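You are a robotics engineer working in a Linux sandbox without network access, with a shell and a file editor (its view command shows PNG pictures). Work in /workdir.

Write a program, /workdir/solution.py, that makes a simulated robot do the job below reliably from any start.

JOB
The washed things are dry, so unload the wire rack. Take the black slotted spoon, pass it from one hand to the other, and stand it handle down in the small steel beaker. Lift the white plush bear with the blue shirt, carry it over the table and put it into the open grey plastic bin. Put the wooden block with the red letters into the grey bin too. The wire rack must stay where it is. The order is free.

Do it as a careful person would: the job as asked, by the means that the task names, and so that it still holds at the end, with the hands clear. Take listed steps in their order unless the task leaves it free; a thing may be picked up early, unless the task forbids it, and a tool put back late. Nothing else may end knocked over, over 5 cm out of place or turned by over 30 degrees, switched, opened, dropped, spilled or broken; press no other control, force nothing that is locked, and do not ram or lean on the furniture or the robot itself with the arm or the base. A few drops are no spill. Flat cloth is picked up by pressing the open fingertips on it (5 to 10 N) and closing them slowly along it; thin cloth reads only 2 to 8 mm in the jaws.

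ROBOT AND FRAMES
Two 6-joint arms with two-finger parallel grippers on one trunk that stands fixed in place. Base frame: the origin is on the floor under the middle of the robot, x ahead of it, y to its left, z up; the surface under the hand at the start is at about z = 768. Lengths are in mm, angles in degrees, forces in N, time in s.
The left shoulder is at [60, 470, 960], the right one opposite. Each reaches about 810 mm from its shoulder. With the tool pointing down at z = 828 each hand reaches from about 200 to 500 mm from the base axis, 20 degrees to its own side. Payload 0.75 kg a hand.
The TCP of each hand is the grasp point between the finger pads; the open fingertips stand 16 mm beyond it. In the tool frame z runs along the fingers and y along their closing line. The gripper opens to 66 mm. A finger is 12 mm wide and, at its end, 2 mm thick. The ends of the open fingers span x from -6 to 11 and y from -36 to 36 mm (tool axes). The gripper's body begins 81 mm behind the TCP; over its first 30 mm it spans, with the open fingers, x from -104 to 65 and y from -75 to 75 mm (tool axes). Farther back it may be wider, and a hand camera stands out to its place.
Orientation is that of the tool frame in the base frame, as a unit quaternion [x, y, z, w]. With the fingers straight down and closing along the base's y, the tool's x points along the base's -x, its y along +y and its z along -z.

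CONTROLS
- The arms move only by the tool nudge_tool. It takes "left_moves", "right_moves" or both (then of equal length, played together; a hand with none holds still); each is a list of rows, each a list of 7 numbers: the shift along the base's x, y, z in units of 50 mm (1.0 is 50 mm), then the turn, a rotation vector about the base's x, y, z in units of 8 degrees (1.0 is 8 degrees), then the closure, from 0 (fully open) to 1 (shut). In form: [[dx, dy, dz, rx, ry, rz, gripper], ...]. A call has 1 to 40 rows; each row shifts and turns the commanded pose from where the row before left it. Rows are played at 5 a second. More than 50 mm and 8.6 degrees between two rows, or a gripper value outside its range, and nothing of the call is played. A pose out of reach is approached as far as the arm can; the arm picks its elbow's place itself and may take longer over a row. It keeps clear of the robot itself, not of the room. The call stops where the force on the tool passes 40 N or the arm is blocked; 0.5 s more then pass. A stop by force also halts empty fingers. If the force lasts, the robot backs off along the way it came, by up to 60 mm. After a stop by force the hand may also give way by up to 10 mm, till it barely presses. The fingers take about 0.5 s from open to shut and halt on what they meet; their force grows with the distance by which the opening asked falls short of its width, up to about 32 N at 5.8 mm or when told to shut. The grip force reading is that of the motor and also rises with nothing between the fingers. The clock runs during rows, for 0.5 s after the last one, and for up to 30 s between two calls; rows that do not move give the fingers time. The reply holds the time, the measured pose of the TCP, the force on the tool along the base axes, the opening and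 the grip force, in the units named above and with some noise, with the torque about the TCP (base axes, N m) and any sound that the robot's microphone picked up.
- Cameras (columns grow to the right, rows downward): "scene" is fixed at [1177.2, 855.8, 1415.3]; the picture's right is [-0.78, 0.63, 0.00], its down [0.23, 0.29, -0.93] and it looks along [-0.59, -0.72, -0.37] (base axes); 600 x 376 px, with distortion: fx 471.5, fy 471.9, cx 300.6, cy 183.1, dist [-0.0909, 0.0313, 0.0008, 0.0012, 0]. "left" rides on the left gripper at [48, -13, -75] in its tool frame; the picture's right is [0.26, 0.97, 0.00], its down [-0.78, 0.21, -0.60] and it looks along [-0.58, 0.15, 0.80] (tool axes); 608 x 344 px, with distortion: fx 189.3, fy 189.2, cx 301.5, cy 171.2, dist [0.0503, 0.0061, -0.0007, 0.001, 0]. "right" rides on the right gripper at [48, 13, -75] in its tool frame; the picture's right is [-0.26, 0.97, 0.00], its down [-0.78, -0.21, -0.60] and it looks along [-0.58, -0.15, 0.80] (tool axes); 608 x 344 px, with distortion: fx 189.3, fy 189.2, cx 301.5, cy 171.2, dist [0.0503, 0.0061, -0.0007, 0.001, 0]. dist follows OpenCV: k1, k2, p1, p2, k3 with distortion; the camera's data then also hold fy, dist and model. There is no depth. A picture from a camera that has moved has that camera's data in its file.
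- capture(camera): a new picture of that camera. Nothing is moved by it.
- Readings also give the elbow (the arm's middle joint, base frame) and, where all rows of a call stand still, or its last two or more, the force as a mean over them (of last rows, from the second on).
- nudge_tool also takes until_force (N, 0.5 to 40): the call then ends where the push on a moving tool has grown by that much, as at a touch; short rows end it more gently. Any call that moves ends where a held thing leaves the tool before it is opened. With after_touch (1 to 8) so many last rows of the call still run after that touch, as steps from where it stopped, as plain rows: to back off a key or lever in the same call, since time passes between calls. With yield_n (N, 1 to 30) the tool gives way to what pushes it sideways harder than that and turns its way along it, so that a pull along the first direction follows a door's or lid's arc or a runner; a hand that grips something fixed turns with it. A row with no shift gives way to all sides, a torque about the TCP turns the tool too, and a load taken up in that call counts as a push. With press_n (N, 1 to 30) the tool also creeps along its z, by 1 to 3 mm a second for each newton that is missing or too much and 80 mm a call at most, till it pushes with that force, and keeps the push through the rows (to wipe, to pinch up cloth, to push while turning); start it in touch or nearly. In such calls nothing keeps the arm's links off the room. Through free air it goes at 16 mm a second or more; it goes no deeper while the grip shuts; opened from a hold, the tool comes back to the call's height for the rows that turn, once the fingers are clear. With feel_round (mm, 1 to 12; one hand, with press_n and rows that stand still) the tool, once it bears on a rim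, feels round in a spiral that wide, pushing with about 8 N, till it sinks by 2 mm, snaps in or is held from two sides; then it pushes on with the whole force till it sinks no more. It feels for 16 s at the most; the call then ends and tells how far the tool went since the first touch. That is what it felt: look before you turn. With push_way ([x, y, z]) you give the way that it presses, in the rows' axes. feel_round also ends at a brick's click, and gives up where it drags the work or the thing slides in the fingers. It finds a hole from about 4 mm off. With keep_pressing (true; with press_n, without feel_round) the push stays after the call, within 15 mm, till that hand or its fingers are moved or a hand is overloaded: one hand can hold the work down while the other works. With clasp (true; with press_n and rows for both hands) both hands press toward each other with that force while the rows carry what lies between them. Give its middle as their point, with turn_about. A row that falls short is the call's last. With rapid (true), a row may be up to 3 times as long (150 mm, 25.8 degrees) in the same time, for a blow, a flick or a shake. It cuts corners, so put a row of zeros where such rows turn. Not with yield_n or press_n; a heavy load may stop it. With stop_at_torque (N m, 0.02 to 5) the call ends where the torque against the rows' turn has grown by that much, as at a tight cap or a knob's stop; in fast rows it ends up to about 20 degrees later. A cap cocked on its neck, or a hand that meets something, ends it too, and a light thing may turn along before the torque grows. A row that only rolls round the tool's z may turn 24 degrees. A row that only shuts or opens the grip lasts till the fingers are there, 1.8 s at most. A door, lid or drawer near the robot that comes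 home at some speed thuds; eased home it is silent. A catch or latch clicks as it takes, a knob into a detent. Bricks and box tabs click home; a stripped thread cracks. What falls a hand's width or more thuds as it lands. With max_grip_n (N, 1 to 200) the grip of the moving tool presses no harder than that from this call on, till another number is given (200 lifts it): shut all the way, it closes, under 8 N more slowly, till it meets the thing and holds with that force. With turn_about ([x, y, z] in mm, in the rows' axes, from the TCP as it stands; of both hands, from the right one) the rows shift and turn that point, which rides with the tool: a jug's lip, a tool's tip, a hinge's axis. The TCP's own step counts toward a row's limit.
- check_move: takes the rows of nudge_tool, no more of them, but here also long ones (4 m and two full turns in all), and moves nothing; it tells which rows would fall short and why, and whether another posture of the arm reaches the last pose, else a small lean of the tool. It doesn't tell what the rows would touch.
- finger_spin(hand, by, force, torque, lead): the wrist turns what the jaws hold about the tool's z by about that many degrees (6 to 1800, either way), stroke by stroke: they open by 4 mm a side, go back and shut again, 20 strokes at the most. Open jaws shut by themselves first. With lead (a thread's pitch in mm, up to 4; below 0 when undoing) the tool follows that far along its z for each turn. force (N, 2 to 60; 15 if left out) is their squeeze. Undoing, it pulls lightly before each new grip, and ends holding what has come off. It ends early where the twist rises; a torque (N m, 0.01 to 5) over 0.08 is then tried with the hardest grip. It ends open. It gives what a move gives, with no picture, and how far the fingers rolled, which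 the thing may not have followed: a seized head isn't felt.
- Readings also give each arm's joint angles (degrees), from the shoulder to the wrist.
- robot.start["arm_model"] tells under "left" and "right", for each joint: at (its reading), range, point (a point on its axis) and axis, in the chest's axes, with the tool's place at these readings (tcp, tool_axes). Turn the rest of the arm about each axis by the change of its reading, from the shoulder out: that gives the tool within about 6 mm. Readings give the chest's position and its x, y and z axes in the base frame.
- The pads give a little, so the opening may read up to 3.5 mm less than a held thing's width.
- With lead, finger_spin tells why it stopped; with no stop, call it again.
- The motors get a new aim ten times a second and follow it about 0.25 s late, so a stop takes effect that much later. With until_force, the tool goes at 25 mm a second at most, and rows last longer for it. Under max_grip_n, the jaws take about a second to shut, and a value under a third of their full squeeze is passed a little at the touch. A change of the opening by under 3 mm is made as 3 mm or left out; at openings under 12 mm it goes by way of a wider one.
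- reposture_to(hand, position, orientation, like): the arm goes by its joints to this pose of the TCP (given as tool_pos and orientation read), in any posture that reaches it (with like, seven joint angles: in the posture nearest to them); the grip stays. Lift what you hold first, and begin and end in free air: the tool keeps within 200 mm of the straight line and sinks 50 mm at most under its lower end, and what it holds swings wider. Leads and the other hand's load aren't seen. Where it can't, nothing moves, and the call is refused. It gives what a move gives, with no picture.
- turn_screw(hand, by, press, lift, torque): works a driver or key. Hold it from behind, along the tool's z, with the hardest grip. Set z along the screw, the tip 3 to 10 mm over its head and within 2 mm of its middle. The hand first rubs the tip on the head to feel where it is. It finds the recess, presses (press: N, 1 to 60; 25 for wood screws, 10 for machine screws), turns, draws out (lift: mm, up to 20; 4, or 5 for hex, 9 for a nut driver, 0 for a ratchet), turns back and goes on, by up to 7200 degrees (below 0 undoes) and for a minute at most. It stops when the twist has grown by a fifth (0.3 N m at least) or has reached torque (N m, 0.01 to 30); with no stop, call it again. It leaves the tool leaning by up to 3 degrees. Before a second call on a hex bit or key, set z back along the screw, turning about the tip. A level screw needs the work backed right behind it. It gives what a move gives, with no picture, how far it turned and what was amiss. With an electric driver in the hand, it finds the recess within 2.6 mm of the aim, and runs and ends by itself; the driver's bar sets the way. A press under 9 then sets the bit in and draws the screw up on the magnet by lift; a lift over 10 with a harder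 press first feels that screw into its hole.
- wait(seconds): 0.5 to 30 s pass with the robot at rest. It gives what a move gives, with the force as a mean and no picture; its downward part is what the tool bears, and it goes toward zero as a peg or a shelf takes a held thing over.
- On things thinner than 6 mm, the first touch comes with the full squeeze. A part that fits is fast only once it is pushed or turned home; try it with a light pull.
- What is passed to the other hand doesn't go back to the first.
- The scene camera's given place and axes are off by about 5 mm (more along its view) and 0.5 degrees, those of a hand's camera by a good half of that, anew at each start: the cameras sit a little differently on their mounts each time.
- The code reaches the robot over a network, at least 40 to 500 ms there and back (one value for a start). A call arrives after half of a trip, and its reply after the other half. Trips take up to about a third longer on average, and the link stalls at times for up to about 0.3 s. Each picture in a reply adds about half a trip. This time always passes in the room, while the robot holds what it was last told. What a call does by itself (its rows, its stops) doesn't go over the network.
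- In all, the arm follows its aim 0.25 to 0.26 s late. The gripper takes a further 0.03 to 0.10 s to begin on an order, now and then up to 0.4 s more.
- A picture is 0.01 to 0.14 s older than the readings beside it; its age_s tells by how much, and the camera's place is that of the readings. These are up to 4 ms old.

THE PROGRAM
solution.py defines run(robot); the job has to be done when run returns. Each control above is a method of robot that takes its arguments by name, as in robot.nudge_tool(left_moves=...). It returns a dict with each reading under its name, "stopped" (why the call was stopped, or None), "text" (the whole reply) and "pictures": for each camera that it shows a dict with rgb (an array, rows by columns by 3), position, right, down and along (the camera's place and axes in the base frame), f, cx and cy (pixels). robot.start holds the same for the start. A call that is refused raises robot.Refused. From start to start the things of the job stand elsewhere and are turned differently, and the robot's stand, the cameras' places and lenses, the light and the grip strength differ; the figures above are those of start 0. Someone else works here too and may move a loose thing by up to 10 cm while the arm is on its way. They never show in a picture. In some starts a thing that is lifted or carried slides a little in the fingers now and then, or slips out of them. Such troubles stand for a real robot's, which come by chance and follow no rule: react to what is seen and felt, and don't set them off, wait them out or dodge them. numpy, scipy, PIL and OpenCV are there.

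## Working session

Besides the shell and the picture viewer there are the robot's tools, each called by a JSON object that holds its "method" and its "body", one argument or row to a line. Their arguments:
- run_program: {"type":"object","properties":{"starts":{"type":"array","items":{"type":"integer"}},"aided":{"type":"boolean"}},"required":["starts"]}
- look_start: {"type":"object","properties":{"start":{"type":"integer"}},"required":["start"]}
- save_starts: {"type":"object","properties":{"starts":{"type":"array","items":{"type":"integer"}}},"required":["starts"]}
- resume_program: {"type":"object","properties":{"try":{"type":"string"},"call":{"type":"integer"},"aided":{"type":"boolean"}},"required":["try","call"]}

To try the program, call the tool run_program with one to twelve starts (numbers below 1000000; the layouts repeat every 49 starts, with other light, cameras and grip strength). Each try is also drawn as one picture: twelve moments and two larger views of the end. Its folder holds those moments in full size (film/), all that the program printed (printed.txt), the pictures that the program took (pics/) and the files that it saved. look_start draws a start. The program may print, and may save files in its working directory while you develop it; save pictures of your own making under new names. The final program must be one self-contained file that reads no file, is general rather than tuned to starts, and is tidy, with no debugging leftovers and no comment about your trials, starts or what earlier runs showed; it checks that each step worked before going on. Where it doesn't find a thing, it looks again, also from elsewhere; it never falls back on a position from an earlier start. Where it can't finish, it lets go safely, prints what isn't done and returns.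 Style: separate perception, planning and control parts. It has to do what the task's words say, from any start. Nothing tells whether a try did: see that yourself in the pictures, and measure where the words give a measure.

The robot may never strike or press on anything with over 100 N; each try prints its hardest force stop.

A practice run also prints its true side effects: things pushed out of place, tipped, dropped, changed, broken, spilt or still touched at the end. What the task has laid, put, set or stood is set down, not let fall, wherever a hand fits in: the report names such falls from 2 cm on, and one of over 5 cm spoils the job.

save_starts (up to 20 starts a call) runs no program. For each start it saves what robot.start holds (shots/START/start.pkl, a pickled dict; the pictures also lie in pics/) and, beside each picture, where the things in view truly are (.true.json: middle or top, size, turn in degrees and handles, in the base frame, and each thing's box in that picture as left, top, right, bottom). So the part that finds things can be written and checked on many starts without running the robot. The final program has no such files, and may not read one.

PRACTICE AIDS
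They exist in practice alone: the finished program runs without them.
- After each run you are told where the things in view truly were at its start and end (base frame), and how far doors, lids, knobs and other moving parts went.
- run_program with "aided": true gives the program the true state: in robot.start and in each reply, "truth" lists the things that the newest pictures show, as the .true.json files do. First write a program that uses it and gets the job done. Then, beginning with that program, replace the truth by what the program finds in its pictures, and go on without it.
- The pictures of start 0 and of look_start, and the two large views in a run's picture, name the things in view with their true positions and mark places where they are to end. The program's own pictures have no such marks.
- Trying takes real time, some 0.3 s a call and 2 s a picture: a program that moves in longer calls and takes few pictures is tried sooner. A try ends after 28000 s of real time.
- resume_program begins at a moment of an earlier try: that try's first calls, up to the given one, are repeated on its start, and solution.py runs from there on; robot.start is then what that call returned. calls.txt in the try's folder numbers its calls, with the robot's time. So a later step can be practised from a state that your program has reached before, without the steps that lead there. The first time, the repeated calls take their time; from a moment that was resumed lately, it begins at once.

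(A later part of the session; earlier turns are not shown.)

```bash
cd /workdir && cat src/30_plan.py src/40_control.py
```

```text
# ---------------------------------------------------------------- planning

CRUISE = TABLE + 145  # what is above this passes over the rack, the bin and the empty beaker
TABLE_MIDDLE, TABLE_REACH = np.array([620, 0, TABLE]), [350, 900]  # this much surely is table
JOINT_LIMITS = np.array([[-120, 120], [13, 150], [31, 155], [-165, 165], [15, 121], [-168, 168]])
JOINT_MARGINS = np.array([20, 8, 22, 60, 20, 25])


class Bulk:
    """The room that a gripper takes up, with what it holds, as convex pieces in the tool frame."""

    def __init__(self, width, thing=None, held=None):
        pieces = gripper_parts(width) + ([held.apply(piece) for piece in thing.pieces] if thing else [])
        planes = [np.unique(ConvexHull(piece).equations.round(4), axis=0) for piece in pieces]
        self.pieces, self.corners, self.planes = pieces, np.concatenate(pieces), np.concatenate(planes)
        self.firsts = np.cumsum([0] + [len(some) for some in planes[:-1]])
        self.box = self.corners.min(0) - 40, self.corners.max(0) + 40

    @cached_property
    def skin(self):
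        middles = [(piece[:, None] + piece[None]).reshape(-1, 3) / 2 for piece in self.pieces if len(piece) <= 16]
        return np.unique(np.concatenate([self.corners] + middles), axis=0)

    def lowest(self, pose):
        return pose.apply(self.corners)[:, 2].min()

    def gap(self, pose, obstacles):
        """The least distance to these points, up to 40; below zero if one is inside."""
        local = pose.local(obstacles)
        local = local[((local > self.box[0]) & (local < self.box[1])).all(1)]
        outside = local @ self.planes[:, :3].T + self.planes[:, 3]
        return np.maximum.reduceat(outside, self.firsts, axis=1).min(initial=40.0)

    def raised(self, pose, height):
        return pose.shifted(UP * max(height - self.lowest(pose), 0))


def backed(pose, distance):
    return pose.shifted(-distance * pose.R[:, 2])


def between(first, last, count):
    return [first.toward(last, share) for share in np.linspace(0, 1, count)]


def tilt_of(axis):
    return float(np.degrees(np.arccos(np.clip(axis[2], -1, 1))))


def blocked(eye, points, blockers):
    """For each point, whether the line of sight to it passes close by one of the blockers."""
    along = (blockers - eye) @ unit(points - eye).T
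    aside = ((blockers - eye) ** 2).sum(1, keepdims=True) - along ** 2
    return ((aside < 20 ** 2) & (along > 0) & (along < np.linalg.norm(points - eye, axis=1) - 30)).any(0)


class Trouble(Exception):
    """A step didn't go as planned."""


class NoRoom(Trouble):
    """The planner has found no way."""


class Planner:
    """Chooses paths of poses that an arm reaches at ease and that keep its gripper off everything."""

    def __init__(self, calibration, side):
        self.calibration, self.side = calibration, side
        self.shoulder = calibration.arms[side].shoulder

    def strain(self, pose):
        """0 well within the joints' limits, 1 for each joint at its limit, infinite beyond."""
        q = self.calibration.joints(self.side, pose)
        room = np.minimum(q - JOINT_LIMITS[:, 0], JOINT_LIMITS[:, 1] - q) / JOINT_MARGINS
        return np.inf if room.min() < 0 else float((np.maximum(1 - room, 0) ** 2).sum())

    def choose(self, purpose, options, bulk, obstacles, wanted=15.0, checks=6):
        """The best path of the options (cost, path), weighing strain and any gap under the wanted one."""
        best, least = None, 10.0
        for cost, path in sorted(options, key=lambda option: option[0]):
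            if cost >= least:
                break
            cost += max(map(self.strain, path))
            if cost >= least:
                continue
            poses = [pose for ends in zip(path, path[1:]) for pose in between(*ends, checks)] or path
            crowding = 0
            for pose in sorted(poses, key=lambda pose: pose.p[2]):
                gap = bulk.gap(pose, obstacles)
                crowding = max(crowding, 6 * max(1 - gap / wanted, 0) ** 2 if gap > 0 else np.inf)
                if cost + crowding >= least:
                    break
            else:
                best, least = path, cost + crowding
        if best is None:
            raise NoRoom(f"the {self.side} hand has no room or reach to {purpose}")
        DEBUG(purpose, self, least, best, bulk, obstacles)
        return best

    def route(self, first, last, bulk, height):
        """A way by the joints that stays above a height, but for a steep ramp from a lower end."""
        arm, (foot, *_) = self.calibration.arms[self.side], self.calibration.parts(self.side)
        q_first, q_last = (arm.inverse(foot.inv() @ pose) for pose in (first, last))
        count = int(max(abs(q_last - q_first).max() / 6.5, norm(last.p - first.p) / 33)) + 1
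        poses = [foot @ arm.forward(q) for q in np.linspace(q_first, q_last, count + 1)]
        return [bulk.raised(poses[i], min(height, bulk.lowest(first) + 30 * i, bulk.lowest(last) + 30 * (count - i)))
                for i in range(1, count)] + [last]

    def swing(self, first, last):
        """A cost for how far the joints must turn."""
        return abs(self.calibration.joints(self.side, first) - self.calibration.joints(self.side, last)).max() / 300

    def viewpoint(self, now, bulk, height, view, points, distance, leans, obstacles, blockers, tried):
        """A pose, unlike those tried, from which the camera sees the points past the fingers and against the table."""
        mount, sight, options = self.calibration.mount(self.side), turn([0, -12, 0]) @ UP, []
        middle, points = (points.min(0) + points.max(0)) / 2, points[::len(points) // 40 + 1]
        for yaw, lean, share in product(range(-180, 180, 20), leans, (0.85, 1, 1.25, 1.55, 1.9)):
            R = hand_axes(yaw, lean)
            pose = bulk.raised(Pose(middle - R @ (mount.p + share * distance * sight), R), height)
            camera = pose @ mount
            hidden = 1 - (sample(view.clear, view.project(points, camera)) * ~blocked(camera.p, points, blockers)).mean()
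            rays = points - camera.p
            behind = camera.p + rays * (TABLE - camera.p[2]) / np.minimum(rays[:, 2:], -1)
            astray = (abs(behind - TABLE_MIDDLE)[:, :2] > TABLE_REACH).any(1).mean()
            repeated = sum(norm(pose.p - other.p) < 120 and pose.R[:, 0] @ other.R[:, 0] > 0.5 for other in tried)
            cost = 8 * hidden + 3 * astray + 3 * repeated + ((lean - leans[0]) / 50) ** 2 + 1.5 * abs(share - 1)
            options.append((cost + self.swing(now, pose), [pose]))
        return self.choose("look", options, bulk, obstacles, wanted=40)[0]

    def grasp(self, thing, place, grips, obstacles):
        """The pose above a thing and the pose at it, where the fingers close on nothing else."""
        bulk, options = Bulk(thing.opening), []
        upright = place.R[:, 1 + abs(place.R[2, 1:]).argmax()]
        close_by = obstacles[np.linalg.norm(obstacles - place.p, axis=1) < 170]
        askew = [grip._replace(cost=grip.cost + 1.5 + abs(skew) / 30, yaw=grip.yaw + skew, roll=24)
                 for grip in grips for skew in range(-30, 31, 15)]
        for grip in grips + askew:
            point = place.apply(grip.point)
            for lean, roll in product(grip.leans, np.linspace(-grip.roll, grip.roll, 7)):
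                R = hand_axes(yaw_of(place.R[:, 0]) + grip.yaw, lean, roll)
                pose = bulk.raised(Pose(point - thing.sink * UP - R @ PAD, R), TABLE + 2)
                x, y, z = (pose.local(close_by) - PAD).T
                caught = (abs(x) < 10 + 0.3 * np.maximum(-z, 0)) & (abs(y) < thing.opening / 2) & (z > -70)
                shallower = 19 - z[caught].min(initial=19)
                pose = backed(pose, shallower)
                if (pose.local(point) - PAD)[2] < thing.leeway:
                    above = backed(pose, (CRUISE - 15 - bulk.lowest(pose)) / max(-R[2, 2], 0.6))
                    unseen = max((place.p - pose.p) @ R[:, 0], 0) / 20
                    awkward = norm([tilt_of(abs(upright @ R)) / 40, roll / grip.roll, shallower / 9]) ** 2
                    options.append((grip.cost + unseen + awkward, [above, pose]))
        return self.choose(f"take the {thing.name}", options, bulk, obstacles)

    def lift(self, now, bulk, along, obstacles):
        """A way up to the cruising height; a thing that sticks through the rack is first drawn out along its length."""
        options, inward = [], unit(flat(self.shoulder - now.p))
        side_steps = [np.zeros(3), *(7 * circle(6)), *(13 * circle(12))]
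        for side_step, draw, drift in product(side_steps, range(-150, 151, 50), (0, 0.3, 0.6, 0.9)):
            clear = now.shifted(side_step + 25 * UP)
            free = clear.shifted(draw * unit(flat(along)))
            top = free.shifted((UP + drift * inward) * max(CRUISE - bulk.lowest(free), 0))
            options.append((drift + norm(side_step) / 50 + abs(draw) ** 0.5 / 3, [clear, free, top]))
        return self.choose("rise", options, bulk, obstacles, wanted=22, checks=24)

    def drop_off(self, now, bulk, thing, held, berths, leans, obstacles):
        """The pose above one of the berths (a point to rest on and a yaw) and the pose that sets a held thing on it."""
        options = []
        for (spot, yaw), lean, roll in product(berths, leans, (-12, 0, 12)):
            R = hand_axes(0, lean, roll) @ held.R
            place = Pose(at_height(spot, TABLE - 50), turn((yaw - yaw_of(R[:, 0])) * UP) @ R)
            pose = bulk.raised(place @ held.inv(), spot[2])
            cost = (tilt_of(abs(R[:, 2])) / 30) ** 2 + (lean / 60) ** 2 + self.swing(now, pose)
            for drift in (0, 0.35):
                way = UP + drift * unit(flat(self.shoulder - pose.p))
                options.append((cost + drift, [pose.shifted(way * (CRUISE - spot[2])), pose]))
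        return self.choose(f"set the {thing.name} down", options, bulk, obstacles, wanted=18)

    def receive(self, spoon, flip):
        """Poses that look at a spoon held out, stand before its head, and take the head flat between the pads."""
        # The handle comes to lie a little toward the camera's side, where it shows past the fingertips.
        R = turn([180 * flip, 0, 0]) @ np.array([[0, 0, -1], [-1, 0, 0], [0, 1, 0]]) @ turn([0, -10, 0])
        grip = spoon @ SPOON.bowl @ Pose(-R @ PAD, R)
        look = (grip @ Pose([35, 0, -130])).twisted(np.r_[55 * unit(np.cross(spoon.R[:, 0], UP)), 0, 0, 0], grip.p)
        return [look, backed(grip, 75), grip]

    def handover(self, giver, held, obstacles):
        """Where the giving hand holds the spoon out to this one, and which way up this hand takes it."""
        options, choices, toward = [], {}, np.sign(self.shoulder[1])
        giving, taking = Bulk(10, SPOON, held), Bulk(OPENING)
        roll = min((turn([angle, 0, 0]) for angle in range(0, 360, 90)), key=lambda R: R[2] @ held.R[2])
        for x, y, yaw, rise, flip in product((400, 450, 500), (-40, 10, 60), (75, 90, 105, 120), (10, 20, 30, 40), (0, 1)):
            spoon = Pose([x, toward * y, TABLE], turn(toward * yaw * UP) @ turn([0, -rise, 0]) @ roll)
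            spoon = spoon.shifted(UP * (CRUISE - min(giving.lowest(spoon @ held.inv()),
                                                     taking.lowest(self.receive(spoon, flip)[-1]))))
            offer, path = spoon @ held.inv(), self.receive(spoon, flip)
            spin = abs(self.calibration.joints(self.side, path[-1])[5])
            options.append((giver.strain(offer) + ((rise - 25) / 30) ** 2 + (y / 100) ** 2 + spin / 300, path))
            choices[id(path)] = offer, flip
        return choices[id(self.choose("take the spoon over", options, taking, obstacles, wanted=30))]

    def insertion(self, now, bulk, held, mouth, obstacles):
        """The spoon's poses, from the beaker's mouth, with the handle's end beside it, over it, in it and on its floor."""
        options, inward = [], unit(flat(self.shoulder - mouth))
        depth = BEAKER.rest - BEAKER.floor - 2
        for spin, tilt, bearing in product(range(0, 360, 15), (0, 6, 12, 18, 24), (-40, 0, 40)):
            way, path = turn(bearing * UP) @ inward, []
            for height, lean in ((45, tilt), (22, tilt), (-12, tilt), (-depth, min(tilt, 11))):
                R = turn(lean * np.cross(UP, way)) @ turn(spin * UP) @ turn([0, -90, 0])
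                end = mouth + height * UP + way * np.tan(np.radians(lean)) * (height if height > -depth else height / 2)
                path.append(Pose(end - R @ SPOON.end, R) @ held.inv())
            sideways = unit(flat(path[0].R[:, 1]))
            path[0] = path[0].shifted(55 * sideways * np.sign(sideways[0] * (480 - mouth[0])))
            options.append((((tilt - 3) / 14) ** 2 + abs(bearing) / 200 + self.swing(now, path[0]), path))
        return [(pose @ held).shifted(-mouth) for pose in self.choose("reach the beaker", options, bulk, obstacles)]

    def lookout(self, rack):
        """A pose out of the other hand's way, from which the camera watches the rack and what is behind it."""
        side = np.sign(self.shoulder[1])
        return Pose([400, side * max(side * rack[1] + 360, 280), TABLE + 320], hand_axes(-side * 85, 38))


# ---------------------------------------------------------------- control

FAST, STEADY, SLOW = (38.0, 8.0), (24.0, 7.0), (10.0, 3.0)  # mm and degrees a row


class Hand:
    """One arm and its gripper, moved in true poses. thing is what it holds, held is that thing's pose in the tool frame."""

    def __init__(self, body, side):
        self.body, self.side, self.plan = body, side, Planner(body.calibration, side)
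        self.opening, self.thing, self.held = OPENING, None, Pose()
        self.note(body.robot.start)
        self.aim = self.read

    def note(self, reply):
        self.read = Pose(reply[self.side + "_tool_pos"], Rotation.from_quat(reply[self.side + "_orientation"]).as_matrix())
        self.width = reply[self.side + "_width"]

    @property
    def pose(self):
        return self.body.calibration.true(self.side, self.read)

    @property
    def bulk(self):
        return Bulk(self.width, self.thing, self.held)

    @property
    def links(self):
        """Points on the upper arm, and points on the forearm."""
        return [(np.linspace(*ends, 10)[:, None] + grid(*[[-28, 28]] * 3)).reshape(-1, 3)
                for ends in self.body.arms[self.side].links(self.pose)]

    @property
    def skin(self):
        return np.concatenate([self.pose.apply(self.bulk.skin), *self.links])

    def play(self, aims, pace, rest=1, **options):
        """Send the commanded pose through these aims. True if something stopped it."""
        rows, last = [], self.aim
        for aim in aims:
            twist = aim.minus(last)
            count = max(1, int(np.ceil(max(norm(twist[3:]) / pace[0], norm(twist[:3]) / pace[1]))))
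            rows += [np.r_[twist[3:] / 50, twist[:3] / 8] / count] * count
            last = aim
        rows = [[*map(float, row), 1 - self.opening / OPENING] for row in rows + [np.zeros(6)] * rest]
        self.aim, stopped = last, None
        while rows and not stopped:
            reply = self.body.robot.nudge_tool(**{self.side + "_moves": rows[:40]}, **options)
            self.body.note(reply)
            rows, stopped = rows[40:], reply["stopped"]
        lag = self.aim.minus(self.read)
        if stopped or norm(lag[3:]) > 32 or norm(lag[:3]) > 9:
            self.aim = self.read
        self.check_hold()
        return bool(stopped)

    def check_hold(self):
        if self.thing and self.width < self.thing.widths[0]:
            thing, self.thing = self.thing, None
            self.body.places[thing] = Pose(at_height(self.pose.apply(self.held.p), TABLE + thing.rest))
            raise Trouble(f"the {thing.name} has slipped out of the {self.side} hand")

    def go(self, *poses, pace=FAST):
        """Move through true poses in free air. The joints' friction can set off a stop, so it goes on after one."""
        for _ in range(3):
            if not self.play([self.body.calibration.reading(self.side, pose) for pose in poses], pace):
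                return
            misses = [pose.minus(self.pose) for pose in poses]
            nearest = np.argmin([4 * norm(miss[:3]) + norm(miss[3:]) for miss in misses])
            poses, pace = poses[nearest:], STEADY if pace is FAST else SLOW
        raise Trouble(f"the {self.side} arm is blocked")

    def travel(self, pose):
        self.go(*self.plan.route(self.pose, pose, self.bulk, self.body.cruise), pace=STEADY if self.thing else FAST)

    def creep(self, *poses, pace=SLOW, **options):
        """Short moves that keep up the lead which the command has over the joints. True if a touch ended them."""
        lead = self.aim.minus(self.read)
        return self.play([self.body.calibration.reading(self.side, pose).twisted(lead) for pose in poses], pace, **options)

    def near(self, pose, within):
        miss = pose.minus(self.pose)
        return norm(miss[3:]) < within and norm(miss[:3]) < within / 2

    def settle(self, pose, within=3.0, tries=3):
        for _ in range(tries):
            if not self.near(pose, within):
                self.creep(pose)

    def ease(self, pose, within=2.0):
        """Feel the way to a pose; it ends early where something holds the hand back. Gives the distance left."""
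        stalls, force = 0, 20
        for _ in range(7):
            before = self.pose
            touched = self.creep(pose, until_force=force)
            force = min(force + 9 * touched, 38)  # the joints' friction can feel like a touch
            stalls = stalls + 1 + touched if norm(self.pose.p - before.p) < 1 else 0
            if self.near(pose, within) or stalls >= 3:
                break
        return norm(pose.p - self.pose.p)

    def grip(self, opening):
        self.opening = opening
        self.play([], SLOW, rest=3)

    def take(self, thing, place):
        """Close on a thing at this place and check that it is in the fingers."""
        self.grip(0)
        if not thing.widths[0] <= self.width <= thing.widths[1]:
            self.grip(OPENING)
            raise Trouble(f"the {self.side} hand has missed the {thing.name}")
        self.thing, self.held = thing, thing.seated(self.pose.inv() @ place, self.width)
        self.body.places.pop(thing, None)

    def release(self, opening=OPENING):
        self.thing = None
        self.grip(opening)


class Body:
    """The robot with both hands and its cameras, and where it last saw the rack and the things that lie about."""

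    def __init__(self, robot):
        self.robot, self.rack, self.scene_pose, self.places = robot, None, None, {}
        self.arms = {side: Kinematics(robot.start, side) for side in SIDES}
        self.calibration = Calibration(self.arms)
        self.hands = {side: Hand(self, side) for side in SIDES}

    def note(self, reply):
        for hand in self.hands.values():
            hand.note(reply)

    def other(self, hand):
        return self.hands[SIDES[1 - SIDES.index(hand.side)]]

    @property
    def cruise(self):
        """The height above which a hand passes over everything on the table."""
        return max([CRUISE] + [place.apply(thing.skin)[:, 2].max() + 30 for thing, place in self.places.items()])

    def obstacles(self, hand=None, but=()):
        """Points on the robot's plinth, on all that stands on the table and, for a hand, on the other arm."""
        points = [place.apply(thing.core * thing.skin) for thing, place in self.places.items() if thing not in but]
        arm = self.other(hand).skin if hand else NOTHING
        return np.concatenate([PLINTH, self.rack.apply(RACK_POINTS), arm, *points])

    def view(self, camera, picture, own_only=False):
        """A picture with the pose that its camera is thought to have, and with what the robot hides marked."""
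        own = self.hands.get(camera)
        view = View(picture, self.calibration.camera(camera, own.read) if own else self.scene_pose)
        for hand in [own] if own_only else self.hands.values():
            parts = gripper_parts(hand.width)[:2 if hand is own else None]
            if hand.thing not in (None, SPOON):
                parts += [hand.held.apply(1.1 * piece[::3]) for piece in hand.thing.pieces]
            elif hand.thing and hand is own and SPOON.by_head(hand.held):
                parts.append(hand.held.apply(SPOON.pieces[1]))
            for part in parts:
                view.hide(hand.pose.apply(part), 3 if own else 2)
            if hand is not own:
                for link in hand.links:
                    view.hide(np.r_[link[:8], link[-8:]], 1)
        return view

    def look(self, camera, picture=None):
        """A new view; that of a hand's camera also checks the calibration and the rack's place."""
        picture = picture or self.robot.capture(camera=camera)["pictures"][camera]
        view, hand = self.view(camera, picture), self.hands.get(camera)
        if hand and hand.width > 60:
            self.calibration.learn_mount(camera, view, hand.width)
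            view.pose = self.calibration.camera(camera, hand.read)
        if hand and self.rack:
            self.align(hand, view)
        return view

    def align(self, hand, view):
        rough = self.calibration.doubt(hand.side, hand.read) > 1.2
        fit = RackFit(view, self.rack, hand.pose.p, [5] * 3 + [15] * 3 if rough else [1] * 3 + [4] * 3, search=rough)
        view.fitted = fit.good and self.calibration.learn_pose(hand.side, hand.read, fit)
        if view.fitted:
            view.pose = fit.pose
        elif not rough and fit.seen > 150:
            found = find_rack(view, least=0.5)
            if found and norm(found[0].p - self.rack.p) < 130:
                spin = (yaw_of(found[0].R[:, 0]) - yaw_of(self.rack.R[:, 0]) + 90) % 180 - 90
                DEBUG("rack moved", found[0].minus(self.rack))
                self.rack, view.pose = self.rack.twisted(np.r_[0, 0, spin, found[0].p - self.rack.p]), found[1]
```

```bash
cd /workdir && cat dev/logwrap.py dev/show.py dev/st.py; sed -n 80,125p runs/023_start52/calls.txt | cut -c1-200; ls runs/023_start52 runs/023_start52/pics | head -120
```

```text
# ---- development only: record the run
import pickle as _pickle, time as _time
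np.set_printoptions(precision=1, suppress=True, linewidth=200)
VIEWS = []; EVENTS = []; _G = {}; _LINES = []; FAULTS = None
import builtins as _b, re as _re
def print(*a):
    l = ' '.join(str(x) for x in a); _LINES.append(l)
    m = _re.search(r'TRUTH .* (\[[^\]]*\]) -> (\[[^\]]*\])', l)
    if m and np.abs(np.array(eval(m[1])) - eval(m[2])).max() > (4 if 'rack' in l or 'beaker' in l or 'bin' in l else 24) or (not l.startswith(' ') and not l.startswith('cpu')) or 'FAULT' in l or 'rack moved' in l or 'text:' in l:
        _b.print(l[:170] if l.startswith(' ') or 'rec' not in _G else '[%d] %s' % (len(_G['rec'].log) - 1, l))
_NAMES = {'beaker':'steel beaker','bin':'grey toy bin','block':'letter block','spoon':'slotted spoon','bear':'plush toy'}
def _truth(rep):
    for t in rep.get('truth') or []:
        if 'centre' in t and t['name'] in list(_NAMES.values()) + ['wire rack']:
            T = _G['T']; old = T.get(t['name'])
            b = _G.get('body'); heldn = [_NAMES[h.thing.name] for h in b.hands.values() if h.thing] if b else []
            if old and np.abs(np.array(t['centre']) - old['centre']).max() > 2.5 and t['name'] not in heldn:
                print('    [%d] TRUTH %s' % (len(_G['rec'].log) - 1, t['name']), old['centre'], '->', t['centre'], t.get('yaw'), t.get('tilt'))
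            T[t['name']] = t; _G['T0'].setdefault(t['name'], t)
def _true_pose(th):
    T = _G['T']; n = _NAMES[th.name]
    if n not in T or 'W' not in _G: return None
    t = T[n]; c = np.array(t['centre']); W = _G['W']
    if th is BEAR:
        k = np.array(t['corners']); ax = unit(flat(k[:2].mean(0) - k[2:].mean(0))); return W @ Pose(c + ax * 0, turn([0, 0, yaw_of(ax)]))
    if th is SPOON: return W @ Pose(c, turn([0, 0, t['yaw'] - 90]))
    if th is not BLOCK: c[2] = TABLE + th.rest
    return W @ Pose(c, turn([0, 0, t['yaw']]))
def DEBUG(what, *a):
    if 'rec' not in _G: return
    n = len(_G['rec'].log) - 1; b = _G['body']; tt = [r[2]['t'] for r in _G['rec'].log if 't' in r[2]][-1]
    if 'W' not in _G and b.rack is not None and 'wire rack' in _G['T0']:
        t = _G['T0']['wire rack']; _G['W'] = b.rack @ Pose(at_height(t['centre'], TABLE), turn([0, 0, t['yaw'] + 90])).inv()
    head = '  [%d %.0fs] %s' % (n, tt, what)
    if what == 'look' and isinstance(a[0], Body): a[0].look(a[1]); return
    if what in ('hint', 'spot', 'confirm', 'held', 'stands'):
        th, seen = a[:2]; pose = a[2] @ seen.pose if len(a) > 2 else seen.pose; t = _true_pose(th); e = ''
        if t is not None:
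            dy = yaw_of(pose.R[:, 0]) - yaw_of(t.R[:, 0]); dy = (dy + th.period / 2) % th.period - th.period / 2 if th.period else 0
            e = 'err %s' % np.r_[(pose.apply([4, 0, -2]) if th is SPOON else pose.p) - t.p, dy]
        if what == 'held': e += ' change %s tip %s tilt %.0f/%s' % (seen.pose.minus(a[3].held)[:3], seen.pose.apply(SPOON.end), tilt_of(pose.R[:, 0]), _G['T'].get('slotted spoon', {}).get('tilt'))
        print(head, th.name, 'c %.2f s %.2f v %.2f' % (seen.contrast, seen.shown, seen.in_view), 'sure' if seen.sure else 'fits' if seen.fits else 'NO', pose.p, e)
        EVENTS.append(dict(what=what, n=n, thing=th.name, pose=(pose.p, pose.R), view=len(VIEWS) - 1, true=None if t is None else (t.p, t.R)))
    elif what == 'eased': print(head, a[0].side, a[0].pose.minus(a[1]), 'F', np.array([r[2] for r in _G['rec'].log if 't' in r[2]][-1][a[0].side + '_wrist_force']))
    elif what == 'took': print(head, a[0].side, 'width', a[0].width, a[0].held.p)
    elif isinstance(a[0], Planner):
        pl, cost, path, bulk, ob = a
        if what not in ('look', 'rise') or cost > 3:
            print(head, pl.side, 'cost %.1f gap %.0f' % (cost, min(bulk.gap(p, ob) for p in path)), pl.calibration.joints(pl.side, path[-1]).round().astype(int), 'z', (path[-1].R[:, 2] * 100).round().astype(int))
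    else: print(head, *a)
class _Rec:
    def __init__(s, r):
        s._r = r; s.start = r.start; s.Refused = r.Refused; s.log = [('start', {}, dict(r.start))]
    def __getattr__(s, name):
        def call(**kw):
            rep = getattr(s._r, name)(**kw); s.log.append((name, kw, dict(rep))); _truth(rep); _snap(len(s.log) - 1)
            if rep.get('stopped'): print('    [%d] stopped:' % (len(s.log) - 1), rep['stopped'][:150])
            for l in rep.get('text', '').split('\n'):
                if ':' in l and l.split(':')[0].split('_')[0].split()[0] not in ('t', 'left', 'right', 'chest', 'stops', 'stopped') or (':' not in l and l not in ('taken', '')):
                    print('    [%d] text:' % (len(s.log) - 1), l[:200])
            return rep
        return call
_look = Body.look
def _look2(self, side, *a, **k):
    _G['body'] = self
    v = _look(self, side, *a, **k)
    VIEWS.append(dict(n=len(self.robot.log) - 1, side=side, pose=(v.pose.p, v.pose.R), fitted=getattr(v, 'fitted', None), rack=(self.rack.p, self.rack.R) if self.rack is not None else None,
                      hands={h: (x.pose.p, x.pose.R, x.width) for h, x in self.hands.items()}, clear=np.packbits(v.clear > .5)))
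    return v
Body.look = _look2
STATES = {}; RESUME = None
def _snap(n):
    j = _G.get('job')
    if not j or j.body.rack is None: return
    b = j.body; P = lambda p: None if p is None else (p.p, p.R)
    STATES[n] = dict(state=b.calibration.state, cov=b.calibration.covariance, rack=P(b.rack), scene=P(b.scene_pose), places={t.name: P(p) for t, p in b.places.items()},
                     hands={s: (P(h.aim), h.opening, h.thing and h.thing.name, P(h.held)) for s, h in b.hands.items()}, passed=j.passed)
def run(robot):
    rec = _Rec(robot); _G.clear(); _G.update(rec=rec, T={}, T0={}); VIEWS.clear(); EVENTS.clear(); STATES.clear(); t0 = _time.process_time()
    try:
        if RESUME:
            log, _, _, states = _pickle.load(open('/workdir/runs/%s/log.pkl' % RESUME[0], 'rb')); s = states[RESUME[1]]
            now = rec.start; rec.start = log[0][2]; rec.log[0] = ('start', {}, {**rec.start, **{k: v for k, v in now.items() if k != 'pictures'}})
            for entry in log[:RESUME[1] + 1]:
                for t in entry[2].get('truth') or []: _G['T'][t['name']] = t; _G['T0'].setdefault(t['name'], t)
            job = _G['job'] = Job(rec); b = _G['body'] = job.body; P = lambda p: None if p is None else Pose(*p); TH = {t.name: t for t in (BEAKER, BIN, BLOCK, BEAR, SPOON)}
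            b.note(now if 'left_width' in now else [e[2] for e in log[:RESUME[1] + 1] if 'left_width' in e[2]][-1])
            b.calibration.adopt(s['state']); b.calibration.covariance = s['cov']; b.rack, b.scene_pose = P(s['rack']), P(s['scene']); job.passed = s['passed']
            b.places.update({TH[n]: P(p) for n, p in s['places'].items()})
            for side, (aim, opening, thing, held) in s['hands'].items():
                h = b.hands[side]; h.aim, h.opening, h.thing, h.held = P(aim), opening, TH.get(thing), P(held)
            RESUME[2](job)
        else:
            _truth(robot.start); job = _G['job'] = Job(rec)
            if FAULTS: FAULTS(job)
            job.do()
    finally:
        _pickle.dump((rec.log, VIEWS, EVENTS, STATES), open('log.pkl', 'wb'))
        print('cpu %.0f s' % (_time.process_time() - t0)); open('debug.txt', 'w').write('\n'.join(_LINES) + '\n'); _LINES.clear()
# show.py run event-index... : pictures that a sighting used, with the fit drawn
import sys; sys.path.insert(0,'/workdir/dev')
from t_find import *
TH={t.name:t for t in (BEAKER,BIN,BLOCK,BEAR,SPOON)}
def events(run): return pickle.load(open('/workdir/runs/'+run+'/log.pkl','rb'))[2]
def used(e,V):
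    k=e['view']; vs=[V[k]]
    while k>0 and V[k-1].n==V[k].n-1 and len(vs)<3: k-=1; vs.insert(0,V[k])
    return vs
def tile(v,th,pose,label,mask=True):
    im=cv2.cvtColor(v.rgb,4).copy()
    if mask:
        cs,_=cv2.findContours((v.clear<.5).astype(np.uint8),cv2.RETR_LIST,cv2.CHAIN_APPROX_NONE); cv2.drawContours(im,cs,-1,(200,120,0),1)
    if th: draw(im,v,th,pose)
    cv2.putText(im,label,(3,338),0,.5,(0,255,255)); return im[:344] if im.shape[0]<=344 else im[16:360]
if __name__=='__main__':
    ims=[]
    for a in sys.argv[1:]:
        if 'start' in a: run=a; log,V=load(run); E=events(run); continue
        n=int(a); es=[e for e in E if e['n']==n]
        if not es: v=[v for v in V if v.n==n][0]; ims.append(tile(v,None,None,'%d %s'%(n,v.side))); continue
        for v in used(es[0],V):
            im=tile(v,TH[es[0]['thing']],Pose(*es[0]['pose']),'%d %s'%(v.n,v.side))
            ims.append(im)
    montage(ims,3,'/workdir/view/a.png')
import sys,pickle; sys.path.insert(0,'/workdir/dev')
from core import *
np.set_printoptions(precision=1,suppress=True,linewidth=200)
def state(run,n):
    log,V,E,S=pickle.load(open('/workdir/runs/%s/log.pkl'%run,'rb'))
    class R: pass
    r=R(); r.start=log[0][2]; b=Body(r); s=S[n]; P=lambda p: None if p is None else Pose(*p); TH={t.name:t for t in (BEAKER,BIN,BLOCK,BEAR,SPOON)}
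    b.note([e[2] for e in log[:n+1] if 'left_width' in e[2]][-1]); b.calibration.adopt(s['state']); b.rack=P(s['rack']); b.places.update({TH[k]:P(p) for k,p in s['places'].items()})
    return b,log
if __name__=='__main__':
  for run,ns,side in (('019_start37',(110,111,128,147),'right'),):
    for n in ns:
        b,log=state(run,n); h=b.hands[side]; sp=b.places[SPOON]
        print(n,'pad in spoon',sp.local(h.pose.apply(PAD)),'tip z',h.pose.apply([3,0,16])[2],'spoon',sp.p,sp.R[:,0]*100,'w',h.width, 'handle z', sp.apply(sp.local(h.pose.apply(PAD))*[1,0,0])[2])
        t=[t for t in log[n][2].get('truth',[]) if 'spoon' in t['name']]
        if t: print('   ',{k:v for k,v in t[0].items() if k in('centre','tilt','yaw')})
80 169.5 s nudge_tool
81 170.8 s nudge_tool
82 172.6 s nudge_tool
83 178.8 s nudge_tool
84 180.5 s nudge_tool
85 181.8 s nudge_tool
86 187.5 s nudge_tool
87 189.0 s nudge_tool
88 189.5 s capture
89 190.1 s capture
90 191.6 s nudge_tool
91 199.5 s nudge_tool
92 200.7 s nudge_tool
93 201.1 s capture
94 202.6 s nudge_tool
95 203.7 s nudge_tool
96 204.8 s nudge_tool
97 205.9 s nudge_tool
98 207.6 s nudge_tool
99 208.7 s nudge_tool
100 209.9 s nudge_tool
101 210.3 s capture
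102 211.8 s nudge_tool
103 213.2 s nudge_tool
104 215.0 s nudge_tool
105 216.4 s nudge_tool
106 216.8 s capture
107 217.5 s capture
108 219.2 s nudge_tool
109 220.4 s nudge_tool
110 221.5 s nudge_tool
111 221.9 s capture
112 223.4 s nudge_tool
113 224.5 s nudge_tool
114 225.7 s nudge_tool
115 226.8 s nudge_tool
116 227.9 s nudge_tool
117 229.1 s nudge_tool
118 230.2 s nudge_tool
119 230.6 s capture
120 232.1 s nudge_tool
121 233.4 s nudge_tool
122 234.8 s nudge_tool
123 236.2 s nudge_tool
124 236.6 s capture
125 237.3 s capture
runs/023_start52:
calls.txt
debug.txt
film
film.png
log.pkl
pics
printed.txt
solution.py

runs/023_start52/pics:
000_left.json
000_left.png
000_right.json
000_right.png
000_scene.json
000_scene.png
001_scene.json
001_scene.png
002_scene.json
002_scene.png
003_right.json
003_right.png
004_left.json
004_left.png
007_left.json
007_left.png
009_right.json
009_right.png
012_right.json
012_right.png
016_left.json
016_left.png
019_right.json
019_right.png
024_right.json
024_right.png
029_right.json
029_right.png
040_left.json
040_left.png
041_scene.json
041_scene.png
042_right.json
042_right.png
043_left.json
043_left.png
052_right.json
052_right.png
056_right.json
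056_right.png
060_right.json
060_right.png
065_right.json
065_right.png
077_left.json
077_left.png
078_scene.json
078_scene.png
079_right.json
079_right.png
080_left.json
080_left.png
089_right.json
089_right.png
092_right.json
092_right.png
096_right.json
096_right.png
099_right.json
099_right.png
111_right.json
111_right.png
112_left.json
112_left.png
117_left.json
117_left.png
125_left.json
125_left.png
131_right.json
131_right.png
132_left.json
132_left.png
137_left.json
137_left.png
145_left.json
145_left.png
151_right.json
151_right.png
152_left.json
152_left.png
156_left.json
156_left.png
165_left.json
165_left.png
170_right.json
170_right.png
171_left.json
171_left.png
176_left.json
176_left.png
184_left.json
184_left.png
190_right.json
190_right.png
191_left.json
191_left.png
195_left.json
195_left.png
204_left.json
204_left.png
```

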